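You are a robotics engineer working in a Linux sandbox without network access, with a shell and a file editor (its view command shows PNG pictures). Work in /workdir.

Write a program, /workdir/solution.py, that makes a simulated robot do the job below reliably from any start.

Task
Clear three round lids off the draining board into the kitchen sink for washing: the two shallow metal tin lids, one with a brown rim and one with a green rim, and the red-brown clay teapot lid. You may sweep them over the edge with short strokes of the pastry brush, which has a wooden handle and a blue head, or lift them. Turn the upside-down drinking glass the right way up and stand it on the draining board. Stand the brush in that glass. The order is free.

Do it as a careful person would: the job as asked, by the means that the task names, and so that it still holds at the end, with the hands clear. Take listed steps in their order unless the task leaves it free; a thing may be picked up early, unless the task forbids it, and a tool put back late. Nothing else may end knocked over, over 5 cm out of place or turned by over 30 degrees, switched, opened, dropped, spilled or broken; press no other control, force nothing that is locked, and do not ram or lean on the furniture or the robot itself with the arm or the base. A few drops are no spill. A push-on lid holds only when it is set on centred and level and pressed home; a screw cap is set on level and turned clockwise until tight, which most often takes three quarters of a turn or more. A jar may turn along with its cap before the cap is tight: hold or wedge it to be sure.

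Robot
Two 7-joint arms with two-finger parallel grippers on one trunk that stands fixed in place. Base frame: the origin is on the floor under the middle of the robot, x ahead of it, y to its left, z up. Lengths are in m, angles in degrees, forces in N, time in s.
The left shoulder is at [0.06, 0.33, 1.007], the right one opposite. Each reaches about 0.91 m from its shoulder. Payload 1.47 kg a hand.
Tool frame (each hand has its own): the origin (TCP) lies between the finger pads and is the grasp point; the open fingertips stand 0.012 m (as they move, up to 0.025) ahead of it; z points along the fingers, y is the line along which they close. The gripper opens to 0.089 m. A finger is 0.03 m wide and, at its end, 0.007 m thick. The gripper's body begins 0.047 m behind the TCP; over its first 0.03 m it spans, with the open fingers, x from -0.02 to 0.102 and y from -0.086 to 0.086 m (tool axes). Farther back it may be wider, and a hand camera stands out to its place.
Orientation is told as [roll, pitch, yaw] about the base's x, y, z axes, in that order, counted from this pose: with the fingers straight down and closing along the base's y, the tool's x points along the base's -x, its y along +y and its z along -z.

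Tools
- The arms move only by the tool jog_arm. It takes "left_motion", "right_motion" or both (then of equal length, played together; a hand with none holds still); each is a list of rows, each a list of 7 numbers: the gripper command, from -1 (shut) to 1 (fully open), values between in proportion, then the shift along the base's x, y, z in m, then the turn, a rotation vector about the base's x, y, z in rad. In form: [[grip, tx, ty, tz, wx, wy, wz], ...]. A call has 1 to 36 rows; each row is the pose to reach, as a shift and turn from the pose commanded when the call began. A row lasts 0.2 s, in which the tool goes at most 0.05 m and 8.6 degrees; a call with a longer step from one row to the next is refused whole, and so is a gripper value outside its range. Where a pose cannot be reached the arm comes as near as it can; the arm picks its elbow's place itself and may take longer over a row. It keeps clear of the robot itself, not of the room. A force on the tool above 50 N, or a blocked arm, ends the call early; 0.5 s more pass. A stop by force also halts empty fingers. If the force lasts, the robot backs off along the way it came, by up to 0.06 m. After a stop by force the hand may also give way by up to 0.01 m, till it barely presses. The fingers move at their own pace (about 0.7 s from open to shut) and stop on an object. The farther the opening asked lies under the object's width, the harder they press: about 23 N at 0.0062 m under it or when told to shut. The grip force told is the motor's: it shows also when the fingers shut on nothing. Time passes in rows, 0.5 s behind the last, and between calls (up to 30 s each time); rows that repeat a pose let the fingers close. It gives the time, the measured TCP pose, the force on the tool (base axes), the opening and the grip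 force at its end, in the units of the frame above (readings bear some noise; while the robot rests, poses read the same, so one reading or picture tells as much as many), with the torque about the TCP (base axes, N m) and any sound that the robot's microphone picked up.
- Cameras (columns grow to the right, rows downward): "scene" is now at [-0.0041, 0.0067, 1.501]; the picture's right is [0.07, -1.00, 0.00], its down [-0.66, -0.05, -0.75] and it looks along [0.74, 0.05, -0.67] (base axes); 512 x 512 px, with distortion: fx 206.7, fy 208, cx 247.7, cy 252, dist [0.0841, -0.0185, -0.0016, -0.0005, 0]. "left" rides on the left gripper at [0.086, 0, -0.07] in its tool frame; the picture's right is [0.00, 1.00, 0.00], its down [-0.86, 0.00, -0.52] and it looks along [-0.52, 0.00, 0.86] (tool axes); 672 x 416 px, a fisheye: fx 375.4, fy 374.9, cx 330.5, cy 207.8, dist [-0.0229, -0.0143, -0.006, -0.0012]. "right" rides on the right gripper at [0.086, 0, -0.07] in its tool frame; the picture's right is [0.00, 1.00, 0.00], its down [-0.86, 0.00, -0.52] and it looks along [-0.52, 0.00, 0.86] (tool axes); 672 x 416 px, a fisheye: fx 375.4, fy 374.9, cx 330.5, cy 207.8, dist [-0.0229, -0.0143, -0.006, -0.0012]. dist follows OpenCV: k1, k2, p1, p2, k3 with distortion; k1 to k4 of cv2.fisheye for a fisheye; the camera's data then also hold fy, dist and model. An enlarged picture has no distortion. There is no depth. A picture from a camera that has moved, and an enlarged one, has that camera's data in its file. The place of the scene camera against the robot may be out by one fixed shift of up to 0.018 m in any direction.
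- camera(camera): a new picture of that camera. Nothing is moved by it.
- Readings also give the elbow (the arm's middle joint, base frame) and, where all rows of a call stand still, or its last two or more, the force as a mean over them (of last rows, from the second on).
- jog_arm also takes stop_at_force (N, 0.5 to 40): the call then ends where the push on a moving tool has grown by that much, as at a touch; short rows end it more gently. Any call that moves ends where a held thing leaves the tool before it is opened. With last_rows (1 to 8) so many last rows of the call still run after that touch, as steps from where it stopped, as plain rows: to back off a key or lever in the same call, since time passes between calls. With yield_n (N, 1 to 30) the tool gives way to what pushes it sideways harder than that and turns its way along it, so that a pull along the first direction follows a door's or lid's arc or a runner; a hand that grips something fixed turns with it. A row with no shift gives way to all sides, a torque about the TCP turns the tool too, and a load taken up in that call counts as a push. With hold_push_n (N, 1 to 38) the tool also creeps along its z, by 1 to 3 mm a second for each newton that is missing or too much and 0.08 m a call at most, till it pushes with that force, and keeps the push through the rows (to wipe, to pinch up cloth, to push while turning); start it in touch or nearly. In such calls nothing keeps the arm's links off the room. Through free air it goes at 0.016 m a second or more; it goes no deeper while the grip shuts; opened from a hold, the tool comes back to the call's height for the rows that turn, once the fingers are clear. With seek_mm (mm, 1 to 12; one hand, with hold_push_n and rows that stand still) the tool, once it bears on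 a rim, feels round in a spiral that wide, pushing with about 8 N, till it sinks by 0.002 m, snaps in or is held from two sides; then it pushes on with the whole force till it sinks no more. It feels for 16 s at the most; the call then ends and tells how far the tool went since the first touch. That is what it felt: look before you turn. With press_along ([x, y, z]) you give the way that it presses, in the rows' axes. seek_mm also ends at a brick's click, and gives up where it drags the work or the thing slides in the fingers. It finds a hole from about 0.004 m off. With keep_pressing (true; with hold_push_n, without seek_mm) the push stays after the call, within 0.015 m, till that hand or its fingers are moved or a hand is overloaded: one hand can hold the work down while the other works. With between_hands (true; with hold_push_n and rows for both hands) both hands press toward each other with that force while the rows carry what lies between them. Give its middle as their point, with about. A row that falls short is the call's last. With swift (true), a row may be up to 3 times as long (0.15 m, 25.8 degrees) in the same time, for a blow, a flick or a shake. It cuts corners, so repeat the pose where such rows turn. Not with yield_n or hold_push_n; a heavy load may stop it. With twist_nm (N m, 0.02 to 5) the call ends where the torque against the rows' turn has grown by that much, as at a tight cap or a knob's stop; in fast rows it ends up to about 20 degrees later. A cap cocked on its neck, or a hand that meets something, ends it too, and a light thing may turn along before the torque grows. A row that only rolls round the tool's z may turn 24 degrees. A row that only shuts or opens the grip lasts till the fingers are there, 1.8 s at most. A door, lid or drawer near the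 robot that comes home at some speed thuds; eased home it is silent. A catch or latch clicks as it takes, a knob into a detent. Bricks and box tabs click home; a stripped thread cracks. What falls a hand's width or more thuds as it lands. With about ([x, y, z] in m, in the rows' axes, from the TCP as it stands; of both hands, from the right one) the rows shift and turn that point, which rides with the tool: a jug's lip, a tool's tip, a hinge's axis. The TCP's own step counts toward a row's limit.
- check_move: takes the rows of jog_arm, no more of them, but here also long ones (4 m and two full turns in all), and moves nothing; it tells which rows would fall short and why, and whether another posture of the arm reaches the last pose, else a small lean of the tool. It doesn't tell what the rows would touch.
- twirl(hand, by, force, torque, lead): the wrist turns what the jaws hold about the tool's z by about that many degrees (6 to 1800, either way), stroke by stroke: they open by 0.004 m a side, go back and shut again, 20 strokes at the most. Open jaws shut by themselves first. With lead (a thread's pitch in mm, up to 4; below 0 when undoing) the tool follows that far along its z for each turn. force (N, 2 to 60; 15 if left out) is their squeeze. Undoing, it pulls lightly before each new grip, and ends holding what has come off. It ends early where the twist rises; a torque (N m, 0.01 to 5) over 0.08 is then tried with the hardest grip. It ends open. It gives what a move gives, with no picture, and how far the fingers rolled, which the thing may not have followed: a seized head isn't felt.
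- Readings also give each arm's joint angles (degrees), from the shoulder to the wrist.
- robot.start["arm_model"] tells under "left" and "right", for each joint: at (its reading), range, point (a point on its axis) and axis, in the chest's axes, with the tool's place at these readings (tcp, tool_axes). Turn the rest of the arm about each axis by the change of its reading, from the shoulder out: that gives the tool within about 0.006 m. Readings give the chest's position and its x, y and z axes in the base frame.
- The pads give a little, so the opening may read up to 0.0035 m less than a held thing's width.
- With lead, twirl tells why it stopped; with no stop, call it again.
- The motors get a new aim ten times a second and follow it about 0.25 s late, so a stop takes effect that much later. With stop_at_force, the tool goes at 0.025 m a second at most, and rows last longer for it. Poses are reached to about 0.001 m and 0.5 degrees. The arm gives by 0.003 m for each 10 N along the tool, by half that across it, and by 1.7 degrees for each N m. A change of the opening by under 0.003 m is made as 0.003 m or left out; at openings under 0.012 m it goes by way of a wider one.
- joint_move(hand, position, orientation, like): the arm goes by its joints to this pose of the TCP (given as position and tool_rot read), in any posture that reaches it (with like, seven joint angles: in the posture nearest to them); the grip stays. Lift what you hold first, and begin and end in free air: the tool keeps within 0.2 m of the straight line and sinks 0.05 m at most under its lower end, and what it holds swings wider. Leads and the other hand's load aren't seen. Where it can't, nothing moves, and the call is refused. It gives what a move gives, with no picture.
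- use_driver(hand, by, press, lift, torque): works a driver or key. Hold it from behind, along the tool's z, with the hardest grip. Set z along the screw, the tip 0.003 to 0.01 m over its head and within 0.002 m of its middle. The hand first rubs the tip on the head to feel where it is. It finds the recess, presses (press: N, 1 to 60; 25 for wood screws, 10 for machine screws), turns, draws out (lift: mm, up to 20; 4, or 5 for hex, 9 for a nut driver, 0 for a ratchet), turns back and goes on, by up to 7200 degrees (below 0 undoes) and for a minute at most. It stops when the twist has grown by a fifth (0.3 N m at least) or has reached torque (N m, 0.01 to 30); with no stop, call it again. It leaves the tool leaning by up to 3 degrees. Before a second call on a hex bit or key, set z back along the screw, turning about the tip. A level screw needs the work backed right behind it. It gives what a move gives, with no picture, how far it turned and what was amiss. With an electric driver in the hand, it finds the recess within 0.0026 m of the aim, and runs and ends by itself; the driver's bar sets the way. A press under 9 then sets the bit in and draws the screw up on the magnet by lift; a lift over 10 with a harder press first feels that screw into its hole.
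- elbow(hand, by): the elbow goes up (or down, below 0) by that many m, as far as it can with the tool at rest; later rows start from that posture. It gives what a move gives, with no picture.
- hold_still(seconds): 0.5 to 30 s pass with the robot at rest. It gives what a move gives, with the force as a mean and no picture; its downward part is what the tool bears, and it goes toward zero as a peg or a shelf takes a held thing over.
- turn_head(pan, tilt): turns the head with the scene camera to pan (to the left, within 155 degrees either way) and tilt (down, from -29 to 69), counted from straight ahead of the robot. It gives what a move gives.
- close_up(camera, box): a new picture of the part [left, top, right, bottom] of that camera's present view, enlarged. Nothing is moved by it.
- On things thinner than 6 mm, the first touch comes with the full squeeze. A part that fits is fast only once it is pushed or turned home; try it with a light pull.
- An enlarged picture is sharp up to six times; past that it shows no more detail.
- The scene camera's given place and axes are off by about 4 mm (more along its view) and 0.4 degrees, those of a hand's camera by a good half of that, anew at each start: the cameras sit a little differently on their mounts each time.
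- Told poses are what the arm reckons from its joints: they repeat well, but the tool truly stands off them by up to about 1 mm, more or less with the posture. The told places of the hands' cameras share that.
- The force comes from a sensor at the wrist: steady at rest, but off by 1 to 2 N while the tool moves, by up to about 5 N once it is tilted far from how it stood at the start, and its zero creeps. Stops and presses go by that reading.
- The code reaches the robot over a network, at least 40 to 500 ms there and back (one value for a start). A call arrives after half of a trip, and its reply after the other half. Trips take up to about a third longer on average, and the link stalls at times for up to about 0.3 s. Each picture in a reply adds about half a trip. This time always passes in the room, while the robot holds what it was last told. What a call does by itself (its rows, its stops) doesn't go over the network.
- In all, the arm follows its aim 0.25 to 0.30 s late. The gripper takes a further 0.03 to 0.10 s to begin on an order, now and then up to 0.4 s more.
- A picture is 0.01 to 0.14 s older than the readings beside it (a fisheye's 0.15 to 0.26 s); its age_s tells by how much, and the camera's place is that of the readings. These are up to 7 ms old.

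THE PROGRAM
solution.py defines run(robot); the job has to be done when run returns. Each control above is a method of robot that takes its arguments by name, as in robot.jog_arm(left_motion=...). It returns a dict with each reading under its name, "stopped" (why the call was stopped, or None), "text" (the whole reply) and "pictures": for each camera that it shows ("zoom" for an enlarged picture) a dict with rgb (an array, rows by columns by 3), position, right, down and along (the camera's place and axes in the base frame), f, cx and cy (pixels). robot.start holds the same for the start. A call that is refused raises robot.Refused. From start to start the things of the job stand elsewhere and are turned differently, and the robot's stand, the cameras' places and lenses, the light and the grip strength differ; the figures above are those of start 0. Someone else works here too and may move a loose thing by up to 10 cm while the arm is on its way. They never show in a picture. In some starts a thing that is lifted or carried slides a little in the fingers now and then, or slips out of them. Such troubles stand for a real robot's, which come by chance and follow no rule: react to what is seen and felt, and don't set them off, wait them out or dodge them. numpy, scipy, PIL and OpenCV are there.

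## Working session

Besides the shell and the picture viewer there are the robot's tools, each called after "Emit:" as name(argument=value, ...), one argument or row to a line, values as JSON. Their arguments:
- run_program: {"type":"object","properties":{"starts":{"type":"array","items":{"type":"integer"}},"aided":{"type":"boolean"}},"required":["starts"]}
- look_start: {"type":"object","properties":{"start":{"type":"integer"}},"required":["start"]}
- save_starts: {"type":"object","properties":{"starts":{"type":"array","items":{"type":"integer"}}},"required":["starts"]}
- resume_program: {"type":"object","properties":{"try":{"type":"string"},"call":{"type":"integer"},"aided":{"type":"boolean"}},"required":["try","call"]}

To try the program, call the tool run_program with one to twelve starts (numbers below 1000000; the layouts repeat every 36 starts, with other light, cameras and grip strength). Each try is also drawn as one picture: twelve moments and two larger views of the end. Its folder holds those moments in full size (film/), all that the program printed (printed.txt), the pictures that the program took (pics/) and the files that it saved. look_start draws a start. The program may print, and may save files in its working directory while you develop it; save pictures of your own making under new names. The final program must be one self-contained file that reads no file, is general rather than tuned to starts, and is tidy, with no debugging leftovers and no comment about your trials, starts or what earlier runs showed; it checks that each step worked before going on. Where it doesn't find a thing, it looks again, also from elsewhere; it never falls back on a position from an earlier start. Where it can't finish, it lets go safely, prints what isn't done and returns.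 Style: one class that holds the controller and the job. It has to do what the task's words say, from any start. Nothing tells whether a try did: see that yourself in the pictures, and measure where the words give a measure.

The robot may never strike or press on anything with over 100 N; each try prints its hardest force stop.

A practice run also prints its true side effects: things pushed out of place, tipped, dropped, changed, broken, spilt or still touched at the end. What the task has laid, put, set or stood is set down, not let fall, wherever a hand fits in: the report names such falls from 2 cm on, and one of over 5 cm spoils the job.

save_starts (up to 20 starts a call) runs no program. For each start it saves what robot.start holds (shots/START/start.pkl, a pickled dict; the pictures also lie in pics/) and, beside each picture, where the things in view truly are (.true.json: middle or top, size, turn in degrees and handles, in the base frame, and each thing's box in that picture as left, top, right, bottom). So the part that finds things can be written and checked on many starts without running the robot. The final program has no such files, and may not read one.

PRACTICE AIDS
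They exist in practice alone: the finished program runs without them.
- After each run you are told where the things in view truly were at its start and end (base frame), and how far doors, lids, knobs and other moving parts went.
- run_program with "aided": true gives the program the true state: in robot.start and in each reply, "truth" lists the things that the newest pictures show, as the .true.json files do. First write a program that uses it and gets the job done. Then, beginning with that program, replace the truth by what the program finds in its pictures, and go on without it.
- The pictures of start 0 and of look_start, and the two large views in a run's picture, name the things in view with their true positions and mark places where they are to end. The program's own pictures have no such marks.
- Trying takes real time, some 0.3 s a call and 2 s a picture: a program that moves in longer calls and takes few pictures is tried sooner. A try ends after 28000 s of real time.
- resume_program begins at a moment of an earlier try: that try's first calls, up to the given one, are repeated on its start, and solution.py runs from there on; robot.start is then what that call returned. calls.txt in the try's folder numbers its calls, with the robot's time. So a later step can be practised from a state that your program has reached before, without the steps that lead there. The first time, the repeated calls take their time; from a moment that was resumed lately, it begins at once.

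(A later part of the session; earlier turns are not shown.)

```bash
cd /workdir && ls && wc -l src/* && cat src/a_head.py src/b_job.py
```

```text
build.sh
dev
keep
pics
runs
shots
solution.py
src
start0
tmp
  154 src/a_head.py
  213 src/b_job.py
  289 src/c_plan.py
  105 src/d_move.py
  276 src/e_see.py
   58 src/e_truth.py
   41 src/x_log.py
   32 src/y_trace.py
   66 src/z_collect.py
   14 src/z_diag.py
    2 src/z_run.py
 1250 total
"""Put three lids in the sink, turn the glass upright and stand the brush in it.

The robot works in rounds. Each round it looks at the draining board, takes the next
thing that is not where it belongs, and looks again afterwards. So a thing that was
moved or has slipped is simply found anew. Lengths are in m and angles in degrees.
"""
import itertools
from functools import partial

import cv2
import numpy as np
from scipy.spatial.transform import Rotation

AHEAD, LEFT, UP = np.eye(3)
FINGERS_DOWN = np.diag([-1.0, 1.0, -1.0])
HANDS = ("left", "right")
FULL_OPENING = 0.089
CAMERA_PLACE, CAMERA_AXIS = np.array([0.086, 0, -0.07]), np.array([-0.52, 0, 0.86])
PARK = {"left": np.array([0.43, 0.46, 1.13]), "right": np.array([0.43, -0.46, 1.13])}

# The sink unit's size. Where it stands is measured.
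COUNTER_HEIGHT, RIB_HEIGHT, BOARD_DEPTH, BOARD_WIDTH = 0.85, 0.002, 0.488, 0.426
SINK_LEDGE, SINK_LENGTH, SINK_WIDTH, SINK_DEPTH = 0.072, 0.372, 0.544, 0.169
SINK_BACK = SINK_LEDGE + SINK_LENGTH
# Boxes to keep clear of, each a lower and an upper corner, from the board's front corner by the sink.
FURNITURE = np.array([
    [(0, 0, -1), (1, BOARD_WIDTH, 0)],  # draining board
    [(0, -1, -1), (SINK_LEDGE, 0, 0)],  # the sink's front
    [(0, -1, -1), (1, 0, -SINK_DEPTH)],  # its floor
    [(0, -1, -1), (1, -SINK_WIDTH, 0.02)],  # its far side
    [(SINK_BACK, -1, -1), (1, 0, 0)],  # its back
    [(BOARD_DEPTH - 0.003, -1, -1), (1, 1, 0.11)],  # splashback
    [(SINK_BACK - 0.01, -1, 0.26), (1, 1, 1)],  # wall rack
    [(0.29, -0.5, 0.2), (1, -0.17, 1)],  # tap
    [(-0.04, BOARD_WIDTH + 0.05, -1), (1, 1, 0.035)],  # frying pan
    [(0, BOARD_WIDTH + 0.3, -1), (1, 1.5, 0.2)],  # kettle and cooker
])

# The things' sizes.
TIN_RADIUS, TIN_HEIGHT, TIN_FLOOR = 0.0425, 0.012, 0.0035
TEAPOT_RADIUS, TEAPOT_HEIGHT, TEAPOT_DOME = 0.039, 0.03, 0.0155
GLASS_HEIGHT, GLASS_FLOOR, GLASS_BASE, GLASS_MOUTH, FACET_ANGLE = 0.1, 0.012, 0.0325, 0.041, 36
BRUSH_LENGTH, BRUSH_HEIGHT, HEAD_LENGTH, HEAD_WIDTH, HANDLE_WIDTH = 0.206, 0.011, 0.056, 0.036, 0.018
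COLLAR = 0.053  # From the brush's middle to the collar of its head.

MOST_ROUNDS, MOST_FAILURES = 50, 12  # The failures are counted in a row.
COUNTS = {"tin": 2, "teapot": 1, "brush": 1, "glass": 1}
NAMES = {"tin": "tin lid", "teapot": "teapot lid", "brush": "brush", "glass": "glass"}
# The opening for taking each kind of thing, and what it reads while the thing is held.
OPENING = {"tin": 0.03, "teapot": 0.038, "brush": 0.042, "glass": FULL_OPENING}
HELD_WIDTH = {"tin": (0.001, 0.014), "teapot": (0.009, 0.024), "brush": (0.007, 0.028), "glass": (0.055, 0.084)}


def unit(vector):
    return np.asarray(vector, float) / np.linalg.norm(vector)


def turn(axis, degrees):
    """The matrix of a turn about an axis."""
    return cv2.Rodrigues(unit(axis) * np.radians(degrees))[0]


def turn_vector(start, end):
    """The rotation vector that leads from one orientation to another."""
    return Rotation.from_matrix(end @ start.T).as_rotvec()


def heading(degrees):
    """The level direction with this azimuth."""
    return turn(UP, degrees) @ AHEAD


def azimuth(vector):
    return np.degrees(np.arctan2(vector[1], vector[0]))


def frame(z, x):
    """The axes with this z and an x as near to the given one as can be."""
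    z = unit(z)
    x = unit(x - z * (x @ z))
    return np.column_stack([x, np.cross(z, x), z])


def pointing(bearing, lean):
    """A tool that leans from straight down toward a bearing, its camera on that side."""
    return turn(UP, bearing) @ turn(LEFT, -lean) @ frame(-UP, AHEAD)


def between(start, end, shares):
    """Poses at these shares of the straight way from one pose to another."""
    spin = turn_vector(start[1], end[1])
    return [(start[0] + s * (end[0] - start[0]), cv2.Rodrigues(s * spin)[0] @ start[1]) for s in shares]


def steps_between(start, end, step, spin):
    """How many steps of at most this length and this turn lead from one pose to another."""
    degrees = np.degrees(np.linalg.norm(turn_vector(start[1], end[1])))
    return max(np.linalg.norm(end[0] - start[0]) / step, degrees / spin)


def shifted(pose, shift):
    return pose[0] + shift, pose[1]


def tip_length(opening):
    """How far the fingertips stand ahead of the TCP."""
    return np.interp(opening, [0.0, 0.03, 0.05, 0.07, 0.089], [0.025, 0.025, 0.023, 0.019, 0.0125])


def is_upright(thing):
    return "axis" in thing and thing["axis"][2] > 0.5


def arc(radius, height, angles=np.arange(0, 360, 9)):
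    """Points round the z axis."""
    angles = np.radians(angles)
    return np.column_stack([radius * np.cos(angles), radius * np.sin(angles), np.full(len(angles), height)])


def placed(places, points):
    """A model's points at each of these places (x, y, z and a turn about z)."""
    cos, sin = np.cos(np.radians(places[:, 3:])), np.sin(np.radians(places[:, 3:]))
    x, y, z = points.T
    return places[:, None, :3] + np.stack(np.broadcast_arrays(cos * x - sin * y, sin * x + cos * y, z), -1)


def near_side(view, places, radius, height, width):
    """Points of an arc round each place, up to a width on both sides of the direction to the camera."""
    facing = np.column_stack([places[:, :3], azimuth((view["position"] - places[:, :3]).T)])
    return placed(facing, arc(radius, height, np.linspace(-width, width, 21)))


def project(view, points):
    """The columns and rows at which a picture shows these points."""
    axes = np.float32([view["right"], view["down"], view["along"]]).T
    x, y, depth = np.moveaxis((points - view["position"]).astype(np.float32) @ axes, -1, 0)
    scale = 1 / np.maximum(depth, 1e-3)
    if view.get("model") == "fisheye":
        aside = np.hypot(x, y) + 1e-9
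        angle = np.minimum(np.arctan2(aside, depth), 1.3)
        scale = angle * np.polyval(np.float32([*view["dist"][::-1], 1]), angle ** 2) / aside
    return x * scale * view["f"] + view["cx"], y * scale * view.get("fy", view["f"]) + view["cy"]


def sample(view, channel, points):
    """A channel's values at rows of points; not a number outside the picture."""
    return cv2.remap(view[channel], *project(view, points), cv2.INTER_LINEAR, borderValue=np.nan)


def agreement(contrasts, clear):
    """The mean of each row of contrasts, where those well over a clear one count as 1."""
    return np.nan_to_num(np.tanh(contrasts / clear)).mean(1)


class SinkJob:
    """The controller and the job.

    A pose is (position, axes). A thing is a dict with its "kind" and the point "at" which
    it rests. The brush and the glass also have an "axis", toward the head or the mouth, and
    the upturned glass has the direction in which its ten-sided base is "narrow".
    A step that goes wrong raises RuntimeError, and the next round starts from a new look.
    """

    def __init__(self, robot):
        self.robot = robot
        self.readings = dict(robot.start)
        self.arms = {hand: self.arm_model(hand) for hand in HANDS}
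        self.opening = {hand: FULL_OPENING for hand in HANDS}
        self.held = {hand: None for hand in HANDS}
        self.way_back = {hand: [] for hand in HANDS}  # To where the load can be set down.
        self.scene_box = None
        self.scene_error = np.zeros(3)
        self.corner = None  # The board's front corner on the sink's side.
        self.things = []
        self.in_sink = []

    # ---------------------------------------------------------------- the job

    def run(self):
        failures = 0
        for _ in range(MOST_ROUNDS):
            try:
                if self.corner is None:
                    self.get_ready()
                self.survey()
                steps = self.open_steps(lids_first=failures < MOST_FAILURES // 2)
                if not steps:
                    break
                steps[failures // 2 % len(steps)]()
                failures = 0
            except (RuntimeError, self.robot.Refused) as trouble:
                print(f"A step went wrong: {trouble}.")
                failures += 1
            self.clear_hands()
            if failures == MOST_FAILURES:
                break
        self.report()

    def get_ready(self):
        for hand in HANDS:
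            self.reset_posture(hand)
        self.measure_board()
        self.calibrate()

    def open_steps(self, lids_first):
        """What can be done next. The lids go first, as the upright glass would stand in their way."""
        lids = sorted(self.seen("tin", "teapot"), key=lambda lid: lid["at"][0] + lid["at"][1])
        steps = [partial(self.clear_lid, lid) for lid in lids]
        if steps and lids_first:
            return steps
        for glass in self.seen("glass"):
            if not is_upright(glass):
                return [partial(self.turn_glass, glass)]
            for brush in self.seen("brush"):
                if not is_upright(brush):
                    return [partial(self.move_brush, brush, glass)]
        return steps

    def seen(self, *kinds):
        return [thing for thing in self.things if thing["kind"] in kinds]

    def report(self):
        undone = [f"a {NAMES[kind]} was not found" for kind in self.missing()]
        undone += [f"a {NAMES[lid['kind']]} is still on the board" for lid in self.seen("tin", "teapot")]
        undone += ["the glass is not upright" for glass in self.seen("glass") if not is_upright(glass)]
        undone += ["the brush is not in the glass" for brush in self.seen("brush") if not is_upright(brush)]
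        if undone:
            print(f"Not done: {'; '.join(undone)}.")
        else:
            print("Done: the lids are in the sink and the brush stands in the upright glass.")

    def clear_lid(self, lid):
        """Lift a lid into the sink or, if it lies too far off for that, nearer to the sink."""
        hand, grip, way, aim = self.go_to(lid, self.plan_lid)
        self.close_on(hand, lid["kind"])
        self.carry(hand, way)
        self.set_down(hand)
        if aim == "sink":
            found = self.find_near(lid["kind"], self.look(hand), self.load_position(grip, lid, way[-1]), 0.05)
            if found is None:
                raise RuntimeError(f"the {NAMES[lid['kind']]} is not seen in the sink")
            self.in_sink.append(found)

    def turn_glass(self, glass):
        """The left hand takes the glass by its base and turns it over. The right sets it down by its mouth."""
        _, grip, way, _ = self.go_to(glass, self.plan_glass)
        self.close_on("left", "glass")
        self.carry("left", way, spin=5)
        position, tool = self.pose("left")
        axes = tool @ grip["in_glass"][1].T
        height = GLASS_HEIGHT - 0.016
        mouth = position + axes @ (height * UP - grip["in_glass"][0]), axes @ pointing(180, 25)
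        self.set_opening("right", FULL_OPENING)
        self.glide("right", shifted(mouth, -0.07 * mouth[1][:, 2]))
        self.glide("right", shifted(mouth, -0.045 * mouth[1][:, 2]))
        self.check_hold("left")
        if self.feel("right", mouth, 4, step=0.004) > 0.015:
            raise RuntimeError("the right hand met the glass too early")
        self.close_on("right", "glass")
        spot = self.glass_spot(glass)
        over_spot = spot + (height + 0.035) * UP, pointing(self.bearing("right", spot), 25)
        self.way_back["right"] = [over_spot]
        self.release("left")
        self.glide("left", shifted(self.pose("left"), 0.12 * LEFT + 0.01 * UP), step=0.02)
        self.check_hold("right")
        self.glide("left", self.park_pose("left"))
        self.glide("right", over_spot, step=0.03, spin=4)
        self.set_down("right")

    def move_brush(self, brush, glass):
        """Stand the brush in the glass or, if that can't be done from where it lies, bring it to a better place."""
        hand, grip, way, aim = self.go_to(brush, partial(self.plan_brush, glass=glass))
        if aim == "pull":
            self.feel(hand, way[0], 6, step=0.005)
            self.glide(hand, shifted(self.pose(hand), 0.05 * UP + 0.015 * AHEAD), step=0.02)
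            return
        self.close_on(hand, "brush")
        self.carry(hand, way, spin=5)
        if aim == "glass":
            self.stand_brush(hand, grip, brush, glass)
        else:
            self.set_down(hand)

    def stand_brush(self, hand, grip, brush, glass):
        """Lower the hanging brush to the glass's floor, lean it toward the rim and let go."""
        view = self.look("scene")
        glass = self.find_near("glass", view, glass["at"], 0.13)
        if glass is None or not is_upright(glass):
            raise RuntimeError("the upright glass is not seen under the brush")
        position, axes = grip["pose"]
        middle, along = axes.T @ (brush["at"] + BRUSH_HEIGHT / 2 * UP - position), axes.T @ brush["axis"]
        grip_point = middle - (middle @ along) * along
        tip = self.tip_in_hand(view, hand, grip_point, middle + BRUSH_LENGTH / 2 * along)
        axes = self.pose(hand)[1]
        away = heading(azimuth(axes[:, 2]))
        bottom = glass["at"] + GLASS_FLOOR * UP - 0.004 * away - axes @ tip, axes
        self.carry(hand, [shifted(bottom, (GLASS_HEIGHT + 0.005) * UP)])
        short = self.feel(hand, shifted(bottom, -0.015 * UP), 3, step=0.004)
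        if not 0 < short < 0.04:
            raise RuntimeError("the brush did not meet the glass's floor")
        if self.find_near("glass", self.look("scene"), glass["at"], 0.02) is None:
            raise RuntimeError("the glass is no longer seen round the brush")
        pivot = self.pose(hand)[0] + axes @ tip + 0.005 * UP
        leaning = turn(np.cross(UP, away), 14) @ axes
        self.feel(hand, (pivot - leaning @ tip, leaning), 4, step=0.004)
        self.release(hand, 0.06)
        self.glide(hand, shifted(self.pose(hand), -0.07 * away + 0.02 * UP), step=0.02)

    def go_to(self, thing, planner):
        """Go to a thing, look at it again until it is where it was thought, and lower the open fingers to it."""
        kind, hand, settled = thing["kind"], None, False
        for _ in range(5):
            last_hand = hand
            hand, grip, way, aim = planner(thing)
            if last_hand not in (None, hand):
                self.park(last_hand)
            self.set_opening(hand, OPENING[kind])
            for pose in grip["approach"]:
                self.glide(hand, pose)
            if settled:
                break
            found = self.find_again(hand, thing)
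            settled = np.linalg.norm(found["at"] - thing["at"]) < 0.012
            thing.update(found)
        else:
            raise RuntimeError(f"the {NAMES[kind]} does not stay in one place")
        if kind == "glass":
            self.glide(hand, shifted(grip["pose"], -0.075 * grip["pose"][1][:, 2]), step=0.02)
            short = self.feel(hand, grip["pose"], 4, step=0.005)
        else:
            self.glide(hand, shifted(grip["pose"], 0.03 * UP), step=0.02)
            short = self.feel(hand, shifted(grip["pose"], -0.004 * UP), 3, step=0.003) - 0.004
        if short > 0.005:
            raise RuntimeError(f"the fingers met something above the {NAMES[kind]}")
        if kind != "glass":
            self.glide(hand, shifted(grip["pose"], (max(short, -0.001) + grip["ease"]) * UP))
        return hand, grip, way, aim

    def carry(self, hand, way, spin=7):
        for pose in way:
            self.glide(hand, pose, step=0.03, spin=spin)
            self.way_back[hand].insert(0, pose)

    def set_down(self, hand):
        """Lower what the hand holds until it bears on something, let go and draw back."""
        if not self.feel(hand, shifted(self.pose(hand), -0.07 * UP), 3.5):
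            raise RuntimeError("nothing was felt to set the load on")
        kind = self.held[hand]
        self.release(hand)
        if kind == "glass":
            self.back_off(hand, 0.06)
        self.glide(hand, shifted(self.pose(hand), 0.07 * UP), step=0.025)

    def clear_hands(self):
        """Take both hands out of the way, the empty one first. A load is set down where it is safe."""
        for hand in sorted(HANDS, key=self.is_loaded):
            try:
                if self.is_loaded(hand):
                    for pose in self.way_back[hand]:
                        self.move(hand, pose, 0.03, 5, True)
                    self.move(hand, shifted(self.pose(hand), -0.1 * UP), 0.003, 2, False, stop_at_force=3.5)
                if self.held[hand]:
                    self.release(hand)
                self.park(hand)
            except self.robot.Refused as refusal:
                print(f"The {hand} hand could not be cleared: {refusal}")
```

```bash
cd /workdir && cat src/c_plan.py src/d_move.py
```

```text
    # ---------------------------------------------------------------- planning
    # A plan is (hand, grip, way, aim): the poses of the way lead from the grip to what the aim names.

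    def plan_lid(self, lid):
        """A plan that takes a lid into the sink or, failing that, to a spot on the board beside it."""
        grips = self.tin_grips if lid["kind"] == "tin" else self.teapot_grips
        sink = [self.corner + (0.205, -0.272 + side, -SINK_DEPTH) for side in (-0.115, 0, 0.115, -0.19, 0.19)]
        board = [self.corner + (x, y, 0) for y in (0.09, 0.14, 0.2) for x in (0.1, 0.15, 0.2)]
        options = [("right", grip, sink, "sink") for grip in grips("right", lid) if grip["lean"] <= 20]
        options += sorted(((hand, grip, board, "board") for hand in HANDS for grip in grips(hand, lid)),
                          key=lambda option: option[1]["cost"])
        for hand, grip, spots, aim in options:
            joints = self.reach(hand, grip, lid)
            if joints is None:
                continue
            for spot, swing in itertools.product(self.free(spots, lid, TIN_RADIUS + 0.012), (0, 45, -45, 90, -90)):
                change = swing + self.bearing(hand, spot) - self.bearing(hand, lid["at"])
                way = self.way_to(hand, joints, grip, lid, spot, turn(UP, change))
                if way:
                    return hand, grip, way, aim
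        raise RuntimeError(f"there is no free way to take the {NAMES[lid['kind']]}")

    def tin_grips(self, hand, lid):
        """Pinches of the lid's wall, the best first."""
        grips = []
        for offset, side, lean in itertools.product(range(-135, 136, 15), (1, -1), (0, 12, 20, 32)):
            axes = pointing(self.bearing(hand, lid["at"]) + offset, lean)
            tips = lid["at"] + side * (TIN_RADIUS - 0.004) * axes[:, 1]
            grips.append(self.top_grip(lid, tips + TIN_FLOOR * UP, axes, lean, abs(offset) / 15 + lean, 0.001))
        return sorted(grips, key=lambda grip: grip["cost"])

    def teapot_grips(self, hand, lid):
        """Grips on the knob, the best first."""
        grips = []
        for offset, lean in itertools.product(range(-90, 91, 15), (0, 10, 20, 30, 40, 50)):
            axes = pointing(self.bearing(hand, lid["at"]) + offset, lean)
            tips = lid["at"] + (TEAPOT_DOME - 0.003 - lean * 0.00004) * UP
            grips.append(self.top_grip(lid, tips, axes, lean, abs(offset) / 10 + lean, 0.003))
        return sorted(grips, key=lambda grip: grip["cost"])

    def top_grip(self, thing, tips, axes, lean, cost, ease):
        """The grip from above whose fingertips come down to the height of this point."""
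        corner = 0.015 * np.sin(np.radians(abs(lean)))
        pose = tips + corner * UP - tip_length(OPENING[thing["kind"]]) * axes[:, 2], axes
        return {"pose": pose, "view": shifted(pose, 0.065 * UP), "lean": lean, "cost": cost, "ease": ease}

    def plan_glass(self, glass):
        """A plan for the left hand to grip the glass across its base and bring it to the hand-over.

        The glass is handed over nearly upright, as its weight would turn it in a grip at its mouth.
        """
        base, depth = glass["at"] + GLASS_HEIGHT * UP, 0.026
        bearing = self.bearing("left", base)
        sides = (glass["narrow"] + 90 - bearing) % FACET_ANGLE + FACET_ANGLE * np.arange(-2, 2)
        offered = turn(UP, -90) @ turn(LEFT, 15)
        for slant, side in itertools.product((50, 60, 40), sorted(sides, key=abs)):
            tool = turn(LEFT, slant)
            pose = base - depth * UP, frame(-UP, heading(bearing + side)) @ tool
            view = shifted(pose, -0.075 * pose[1][:, 2] + 0.03 * UP)
            grip = {"pose": pose, "view": view, "in_glass": (depth * UP, tool)}
            joints = self.reach("left", grip, glass)
            if joints is None:
                continue
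            end = self.corner + (0.1, 0.1, 0.17) + depth * offered[:, 2], offered @ tool
            way = [shifted(pose, 0.04 * UP), (end[0] + (0.05, 0.04, -0.05), pose[1])]
            for turning in self.turnings(way[-1], end):
                if self.trace("left", joints, way + turning, 0.07, self.load(grip, glass), glass) is not None:
                    return "left", grip, way + turning, "hand-over"
        raise RuntimeError("there is no free way to take the glass")

    def glass_spot(self, glass):
        """A place in the front middle of the board, with room around it."""
        spots = [self.corner + (x, y, 0) for y in (0.13, 0.11, 0.09, 0.15) for x in (0.135, 0.11, 0.16)]
        return max(spots, key=lambda spot: min(self.gap(spot, self.others(glass)), 0.17))

    def plan_brush(self, brush, glass):
        """A plan that takes the brush over the glass or, failing that, to the board's front."""
        def grip_at(back, lean, camera_side):
            axes = pointing(azimuth(brush["axis"]), lean) @ turn(UP, camera_side)
            return self.top_grip(brush, brush["at"] - back * brush["axis"], axes, lean, 0, 0.003)

        for lean in (0, 15, 28):
            grip = grip_at(0.055, lean, 180)
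            joints = self.reach("left", grip, brush)
            way = joints is not None and self.way_to_glass(joints, grip, brush, glass)
            if way:
                return "left", grip, way, "glass"
        spots = [self.corner + (x, BOARD_WIDTH - y, 0) for y in (0.1, 0.07, 0.15, 0.2) for x in (0.135, 0.17)]
        leans, backs = (0, -15, 15, -30, 30, -42, 42), (0.03, 0.055, 0.0, -0.025)
        for lean, back, side, hand in itertools.product(leans, backs, (180, 0), HANDS):
            grip = grip_at(back, lean, side)
            joints = self.reach(hand, grip, brush)
            if joints is None:
                continue
            for bearing, spot in itertools.product((180, 150, 210, 90, 0, 270), spots):
                if self.room_for(brush, spot, heading(bearing)) > 0.07:
                    way = self.way_to(hand, joints, grip, brush, spot, turn(UP, bearing - azimuth(brush["axis"])))
                    if way:
                        return hand, grip, way, "board"
        return self.plan_pull(brush)

    def plan_pull(self, brush):
        """A plan to set the fingertips down behind a brush that lies too far off for a grip, and draw it nearer."""
        across = heading(azimuth(brush["axis"]) % 180 - 90)
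        for pull, hand, lean in itertools.product((0.1, 0.06, 0.035), HANDS, (20, 32, 45)):
            grip = self.top_grip(brush, brush["at"] + 0.045 * across, pointing(azimuth(across), lean), lean, 0, 0.003)
            way = [shifted(grip["pose"], 0.003 * UP - (pull + 0.015) * across)]
            if self.room_for(brush, brush["at"] - pull * across, brush["axis"]) > 0.025:
                joints = self.reach(hand, grip, brush)
                if joints is not None and self.trace(hand, joints, way, OPENING["brush"], None, brush) is not None:
                    return hand, grip, way, "pull"
        raise RuntimeError("there is no free way to take the brush")

    def room_for(self, brush, spot, axis):
        """How far the brush's middle line would be from the other things if it lay at a spot."""
        return min(self.gap(part[:3], self.others(brush)) for part in self.posts(dict(brush, at=spot, axis=axis)))

    def way_to_glass(self, joints, grip, brush, glass):
        """The way that hangs the brush head down beside the glass and brings it over the mouth."""
        position, axes = grip["pose"]
        load = self.load(grip, brush)
        tip = axes.T @ (brush["at"] + BRUSH_LENGTH / 2 * brush["axis"] - position)
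        for bearing in (-70, -90, -50, -25, 0, 25):
            hanging = frame(-UP, heading(bearing)) @ frame(brush["axis"], -UP).T @ axes
            over = glass["at"] + (GLASS_HEIGHT + 0.025) * UP - hanging @ tip, hanging
            beside = shifted(over, 0.1 * LEFT + 0.03 * AHEAD - 0.04 * UP)
            way = [shifted(grip["pose"], 0.05 * UP), shifted(grip["pose"], 0.12 * UP)]
            for turning in self.turnings(way[-1], beside):
                whole = way + turning + [shifted(over, 0.04 * LEFT), over]
                end = self.trace("left", joints, whole, 0.02, load, brush)
                inside = shifted(over, -0.11 * UP)
                if end is not None and self.trace("left", end, [inside], 0.02, None, glass) is not None:
                    return whole
        return None

    def way_to(self, hand, joints, grip, thing, spot, change):
        """The way that carries a thing, turned by a change, to just above a spot."""
        position, axes = grip["pose"]
        down = spot + change @ (position - thing["at"]), change @ axes
        load = self.load(grip, thing)
        for height in (0.05, 0.13):
            lifted = shifted(grip["pose"], height * UP)
            over = shifted(down, (thing["at"][2] + height - spot[2]) * UP)
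            for turning in self.turnings(lifted, over):
                way = [lifted] + turning + [shifted(down, 0.025 * UP)]
                if self.trace(hand, joints, way + [shifted(down, 0.002 * UP)], 0.03, load, thing) is not None:
                    return way
        return None

    def reach(self, hand, grip, thing):
        """The joints at a grip, if the hand gets there freely. The way there is kept in the grip."""
        shoulder = self.arms[hand]["points"][0]
        if np.linalg.norm(grip["view"][0] - 0.247 * grip["view"][1][:, 2] - shoulder) > 0.712:
            return None
        opening = OPENING[thing["kind"]]
        start = self.pose(hand)
        high = shifted(grip["view"], 0.09 * UP - 0.05 * heading(self.bearing(hand, thing["at"])))
        for first, last in (([], []), ([], [high]), ([shifted(start, 0.07 * UP)], [high])):
            for turning in self.turnings((first or [start])[0], (last + [grip["view"]])[0]):
                way = first + turning + [grip["view"]] * len(last)
                joints = self.trace(hand, self.joints(hand), way, opening)
                if joints is not None:
                    grip["approach"] = way
                    return self.trace(hand, joints, [grip["pose"]], opening, None, thing)
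        return None

    @staticmethod
    def turnings(start, end):
        """The direct way between two poses and, for a wide turn, the way round the other side."""
        yield [end]
        spin = turn_vector(start[1], end[1])
        if np.linalg.norm(spin) > 1.5:
            spin *= 1 - 2 * np.pi / np.linalg.norm(spin)
            yield [((start[0] + end[0]) / 2, cv2.Rodrigues(spin / 2)[0] @ start[1]), end]

    def bearing(self, hand, point):
        return azimuth(point - self.arms[hand]["points"][0])

    def others(self, thing):
        return [other for other in self.things + self.in_sink if other is not thing]

    def free(self, spots, thing, radius):
        return [spot for spot in spots if self.gap(spot, self.others(thing)) > radius]

    def gap(self, point, things):
        """The level distance from a point to the nearest of these things on its own surface."""
        posts = [post for thing in things for post in self.posts(thing) if abs(post[2] - point[2]) < 0.1]
        return min((np.hypot(*(post[:2] - point[:2])) - post[3] for post in posts), default=np.inf)

    @staticmethod
    def posts(thing):
        """A thing as upright cylinders: rows of x, y, z of the foot, radius and height."""
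        at, kind = thing["at"], thing["kind"]
        if kind == "brush" and is_upright(thing):
            return np.array([[*at, 0.09, GLASS_FLOOR + BRUSH_LENGTH]])
        if kind == "brush":
            return np.array([[*(at + s * thing["axis"]), 0.02 if s > 0.04 else 0.011, BRUSH_HEIGHT]
                             for s in np.linspace(-0.094, 0.086, 11)])
        size = {"tin": (TIN_RADIUS, TIN_HEIGHT), "teapot": (TEAPOT_RADIUS, TEAPOT_HEIGHT),
                "glass": (GLASS_MOUTH, GLASS_HEIGHT)}
        return np.array([[*at, *size[kind]]])

    def load(self, grip, thing):
        """A gripped thing as spheres in the tool's frame: rows of x, y, z and radius."""
        spheres = []
        for x, y, z, radius, height in self.posts(thing):
            small = min(radius, height / 2)
            for level, k in itertools.product((small, height - small), range(8 if radius - small > 0.01 else 1)):
                centre = np.array([x, y, z + level]) + (radius - small) * (radius - small > 0.01) * heading(45 * k)
                spheres.append([*(grip["pose"][1].T @ (centre - grip["pose"][0])), small])
        return np.array(spheres)

    @staticmethod
    def load_position(grip, thing, pose):
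        """Where a gripped thing comes to rest when it is lowered from the end of its way."""
        return pose[0] + pose[1] @ grip["pose"][1].T @ (thing["at"] - grip["pose"][0]) - 0.025 * UP

    def trace(self, hand, joints, way, opening, load=None, ignored=None):
        """Follow a way with the arm's model; give the last joints, or None if it can't go there freely."""
        posts = [self.posts(thing) for thing in self.others(ignored)]
        posts = np.vstack(posts) if posts else np.array([[0, 0, -1.0, 0, 0]])
        spheres, margins = self.hand_spheres(opening, load)
        start = self.forward(hand, joints)[:2]
        for end in way:
            for pose in between(start, end, np.linspace(0, 1, int(steps_between(start, end, 0.03, 14)) + 2)[1:]):
                joints = self.inverse(hand, pose, joints)
                if joints is None or not self.is_clear(hand, joints, spheres, margins, posts):
                    return None
            start = end
        return joints

    @staticmethod
    def hand_spheres(opening, load):
        """The hand and its load as spheres in the tool's frame, and the room that each needs."""
        tip, half = tip_length(opening), opening / 2
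        close = [(x, side * (half + 0.0035), tip - 0.004, 0.004) for side in (-1, 1) for x in (-0.011, 0, 0.011)]
        close += [(0, side * (half + 0.004), tip - 0.024, 0.012) for side in (-1, 1)]
        close += [] if load is None else list(load)
        body = [(0, side * y, z, radius) for side in (-1, 1) for y, z, radius in (
            (half + 0.012, tip - 0.05, 0.016), (0.043 + 0.35 * opening, tip - 0.07, 0.016), (0.03, -0.075, 0.032))]
        body += [(0, 0, z, 0.052) for z in (-0.11, -0.16, -0.21, -0.25)]
        body += [(0.09, 0, -0.078, 0.025), (0.055, 0, -0.095, 0.025), (-0.052, 0, -0.09, 0.028)]
        return np.array(close + body), np.array([-0.003] * len(close) + [0.006] * len(body))

    def is_clear(self, hand, joints, spheres, margins, posts):
        position, axes, points, joint_axes = self.forward(hand, joints)
        forearm = [points[4] + share * (points[3] - points[4]) + side * joint_axes[5]
                   for share in (0, 0.2, 0.4, 0.6, 0.8, 1) for side in (0, 0.07 * (share < 0.5))]
        centres = np.vstack([position + spheres[:, :3] @ axes.T, forearm])
        radii = np.concatenate([spheres[:, 3], np.full(len(forearm), 0.055)])
        margins = np.concatenate([margins, np.full(len(forearm), 0.012)])
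        room = self.corner + FURNITURE
        outside = np.maximum(room[:, 0] - centres[:, None], centres[:, None] - room[:, 1])
        to_room = np.linalg.norm(np.maximum(outside, 0), axis=2).min(1) - radii
        beside = np.linalg.norm(centres[:, None, :2] - posts[:, :2], axis=2) - posts[:, 3]
        above = centres[:, 2:] - posts[:, 2] - posts[:, 4]
        to_things = np.hypot(np.maximum(beside, 0), np.maximum(above, 0)).min(1) - radii
        return bool(np.all(to_room > margins) and np.all(to_things > np.maximum(margins, 0.004)))

    # ---------------------------------------------------------------- the arms' model

    def arm_model(self, hand):
        model, chest = self.robot.start["arm_model"][hand], np.array(self.robot.start["chest position"])
        return {"at": np.radians(model["at"]), "limits": np.radians(np.array(model["range"]) + (6, -6)).T,
                "points": model["point"] + chest, "axes": np.array([unit(axis) for axis in model["axis"]]),
                "tcp": model["tcp"] + chest, "tool": np.array(model["tool_axes"]).T}

    def forward(self, hand, joints):
        """The tool's position and axes, and each joint's point and axis, at these joints (rad)."""
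        arm = self.arms[hand]
        rotation, shift, points, axes = np.eye(3), np.zeros(3), np.empty((7, 3)), np.empty((7, 3))
        for k in range(7):
            points[k], axes[k] = rotation @ arm["points"][k] + shift, rotation @ arm["axes"][k]
            rotation = rotation @ cv2.Rodrigues(arm["axes"][k] * (joints[k] - arm["at"][k]))[0]
            shift = points[k] - rotation @ arm["points"][k]
        return rotation @ arm["tcp"] + shift, rotation @ arm["tool"], points, axes

    def inverse(self, hand, pose, joints, steps=12):
        """The joints near the given ones that reach a pose with the elbow still bent, or None."""
        for _ in range(steps):
            position, axes, points, joint_axes = self.forward(hand, joints)
            error = np.concatenate([pose[0] - position, 0.25 * cv2.Rodrigues(pose[1] @ axes.T)[0].ravel()])
            if np.linalg.norm(error) < 0.001:
                return joints if np.linalg.norm(points[4] - points[0]) < 0.636 else None
            jacobian = np.vstack([np.cross(joint_axes, position - points).T, 0.25 * joint_axes.T])
            change = jacobian.T @ np.linalg.solve(jacobian @ jacobian.T + 1e-4 * np.eye(6), error)
            joints = np.clip(joints + change / max(1, np.abs(change).max() / 0.4), *self.arms[hand]["limits"])
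        return None

    # ---------------------------------------------------------------- moving

    def pose(self, hand):
        turned = Rotation.from_euler("xyz", self.readings[f"{hand}_tool_rot"], degrees=True).as_matrix()
        return np.array(self.readings[f"{hand}_position"]), turned @ FINGERS_DOWN

    def joints(self, hand):
        return np.radians(self.readings[f"{hand}_joint angles"])

    def jog(self, hand, start, poses, **options):
        """Play poses as rows, counted from a start pose. Tell why the call stopped, if it did."""
        grip = 2 * self.opening[hand] / FULL_OPENING - 1
        rows = [[grip, *map(float, position - start[0]), *map(float, turn_vector(start[1], axes))]
                for position, axes in poses]
        self.readings.update(self.robot.jog_arm(**{f"{hand}_motion": rows}, **options))
        return self.readings["stopped"]

    def move(self, hand, end, step, spin, eased, **options):
        """Go straight to a pose, by at most a step and a spin a row. Tell why it stopped, if it did."""
        start = self.pose(hand)
        shares = np.linspace(0, 1, int(steps_between(start, end, step, spin) * (1.5 if eased else 1)) + 2)
        poses = between(start, end, shares ** 2 * (3 - 2 * shares) if eased else shares)
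        for first in range(0, len(poses) - 1, 36):
            stopped = self.jog(hand, poses[first], poses[first + 1:first + 37], **options)
            if stopped:
                return stopped
        return None

    def glide(self, hand, end, step=0.045, spin=8):
        """Go to a pose through free air."""
        stopped = self.move(hand, end, step, spin, True)
        self.check_hold(hand)
        if stopped or steps_between(self.pose(hand), end, 0.008, 4.5) > 1:
            raise RuntimeError(f"the {hand} hand did not get there ({stopped or 'out of reach'})")

    def feel(self, hand, end, force, step=0.002):
        """Go slowly toward a pose until something is touched. Tell how far short it ended, or 0."""
        stopped = self.move(hand, end, step, 2, False, stop_at_force=force)
        self.check_hold(hand)
        return max(np.linalg.norm(end[0] - self.pose(hand)[0]), 1e-6) if stopped else 0

    def back_off(self, hand, distance):
        pose = self.pose(hand)
        self.glide(hand, shifted(pose, -distance * pose[1][:, 2]), step=0.02)

    def set_opening(self, hand, opening):
        if opening != self.opening[hand]:
            self.opening[hand] = opening
            pose = self.pose(hand)
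            self.jog(hand, pose, [pose, pose])

    def close_on(self, hand, kind):
        self.set_opening(hand, 0.0)
        self.held[hand], self.way_back[hand] = kind, []
        if not self.holds(hand):
            self.release(hand)
            raise RuntimeError(f"the {hand} hand missed the {NAMES[kind]}")

    def release(self, hand, opening=None):
        self.set_opening(hand, opening or OPENING[self.held[hand]])
        self.held[hand] = None

    def is_loaded(self, hand):
        return self.held[hand] is not None and self.readings[f"{hand}_gripper_width"] > 0.001

    def holds(self, hand):
        low, high = HELD_WIDTH[self.held[hand]]
        return low < self.readings[f"{hand}_gripper_width"] < high

    def check_hold(self, hand):
        if self.held[hand] and not self.holds(hand):
            raise RuntimeError(f"the {hand} hand no longer holds the {NAMES[self.held[hand]]}")

    @staticmethod
    def park_pose(hand):
        return PARK[hand], pointing(0, 10)

    def park(self, hand):
        """Draw the fingers back, rise over everything on the board and go to its side."""
        position, axes = self.pose(hand)
        if np.linalg.norm(position - PARK[hand]) < 0.01:
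            return
        if -0.8 < axes[2, 2] < 0 and position[2] < COUNTER_HEIGHT + 0.17:
            self.move(hand, (position - 0.06 * axes[:, 2], axes), 0.03, 8, True)
        spheres = self.hand_spheres(self.opening[hand], None)[0]
        hang = max(spheres[:, 3] - spheres[:, :3] @ axes[2])
        for height, inward in ((0.115, 0), (0.175, 0.05)):
            position = self.pose(hand)[0]
            rise = COUNTER_HEIGHT + height + hang - position[2]
            if rise > 0:
                shift = rise * UP - inward * heading(self.bearing(hand, position))
                self.move(hand, (position + shift, axes), 0.04, 8, True)
        self.reset_posture(hand)

    def reset_posture(self, hand):
        """Swing to the parking pose with the elbow up and the wrist in the middle of its range."""
        position, axes = self.park_pose(hand)
        joints = self.inverse(hand, (position, axes), np.radians([-20, -20, 0, 110, 0, 80, -20]), steps=40)
        angles = Rotation.from_matrix(axes @ FINGERS_DOWN).as_euler("xyz", degrees=True)
        try:
            self.readings.update(self.robot.joint_move(
                hand=hand, position=position.tolist(), orientation=angles.tolist(), like=np.degrees(joints).tolist()))
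        except self.robot.Refused:
            self.move(hand, (position, axes), 0.045, 8, True)
```

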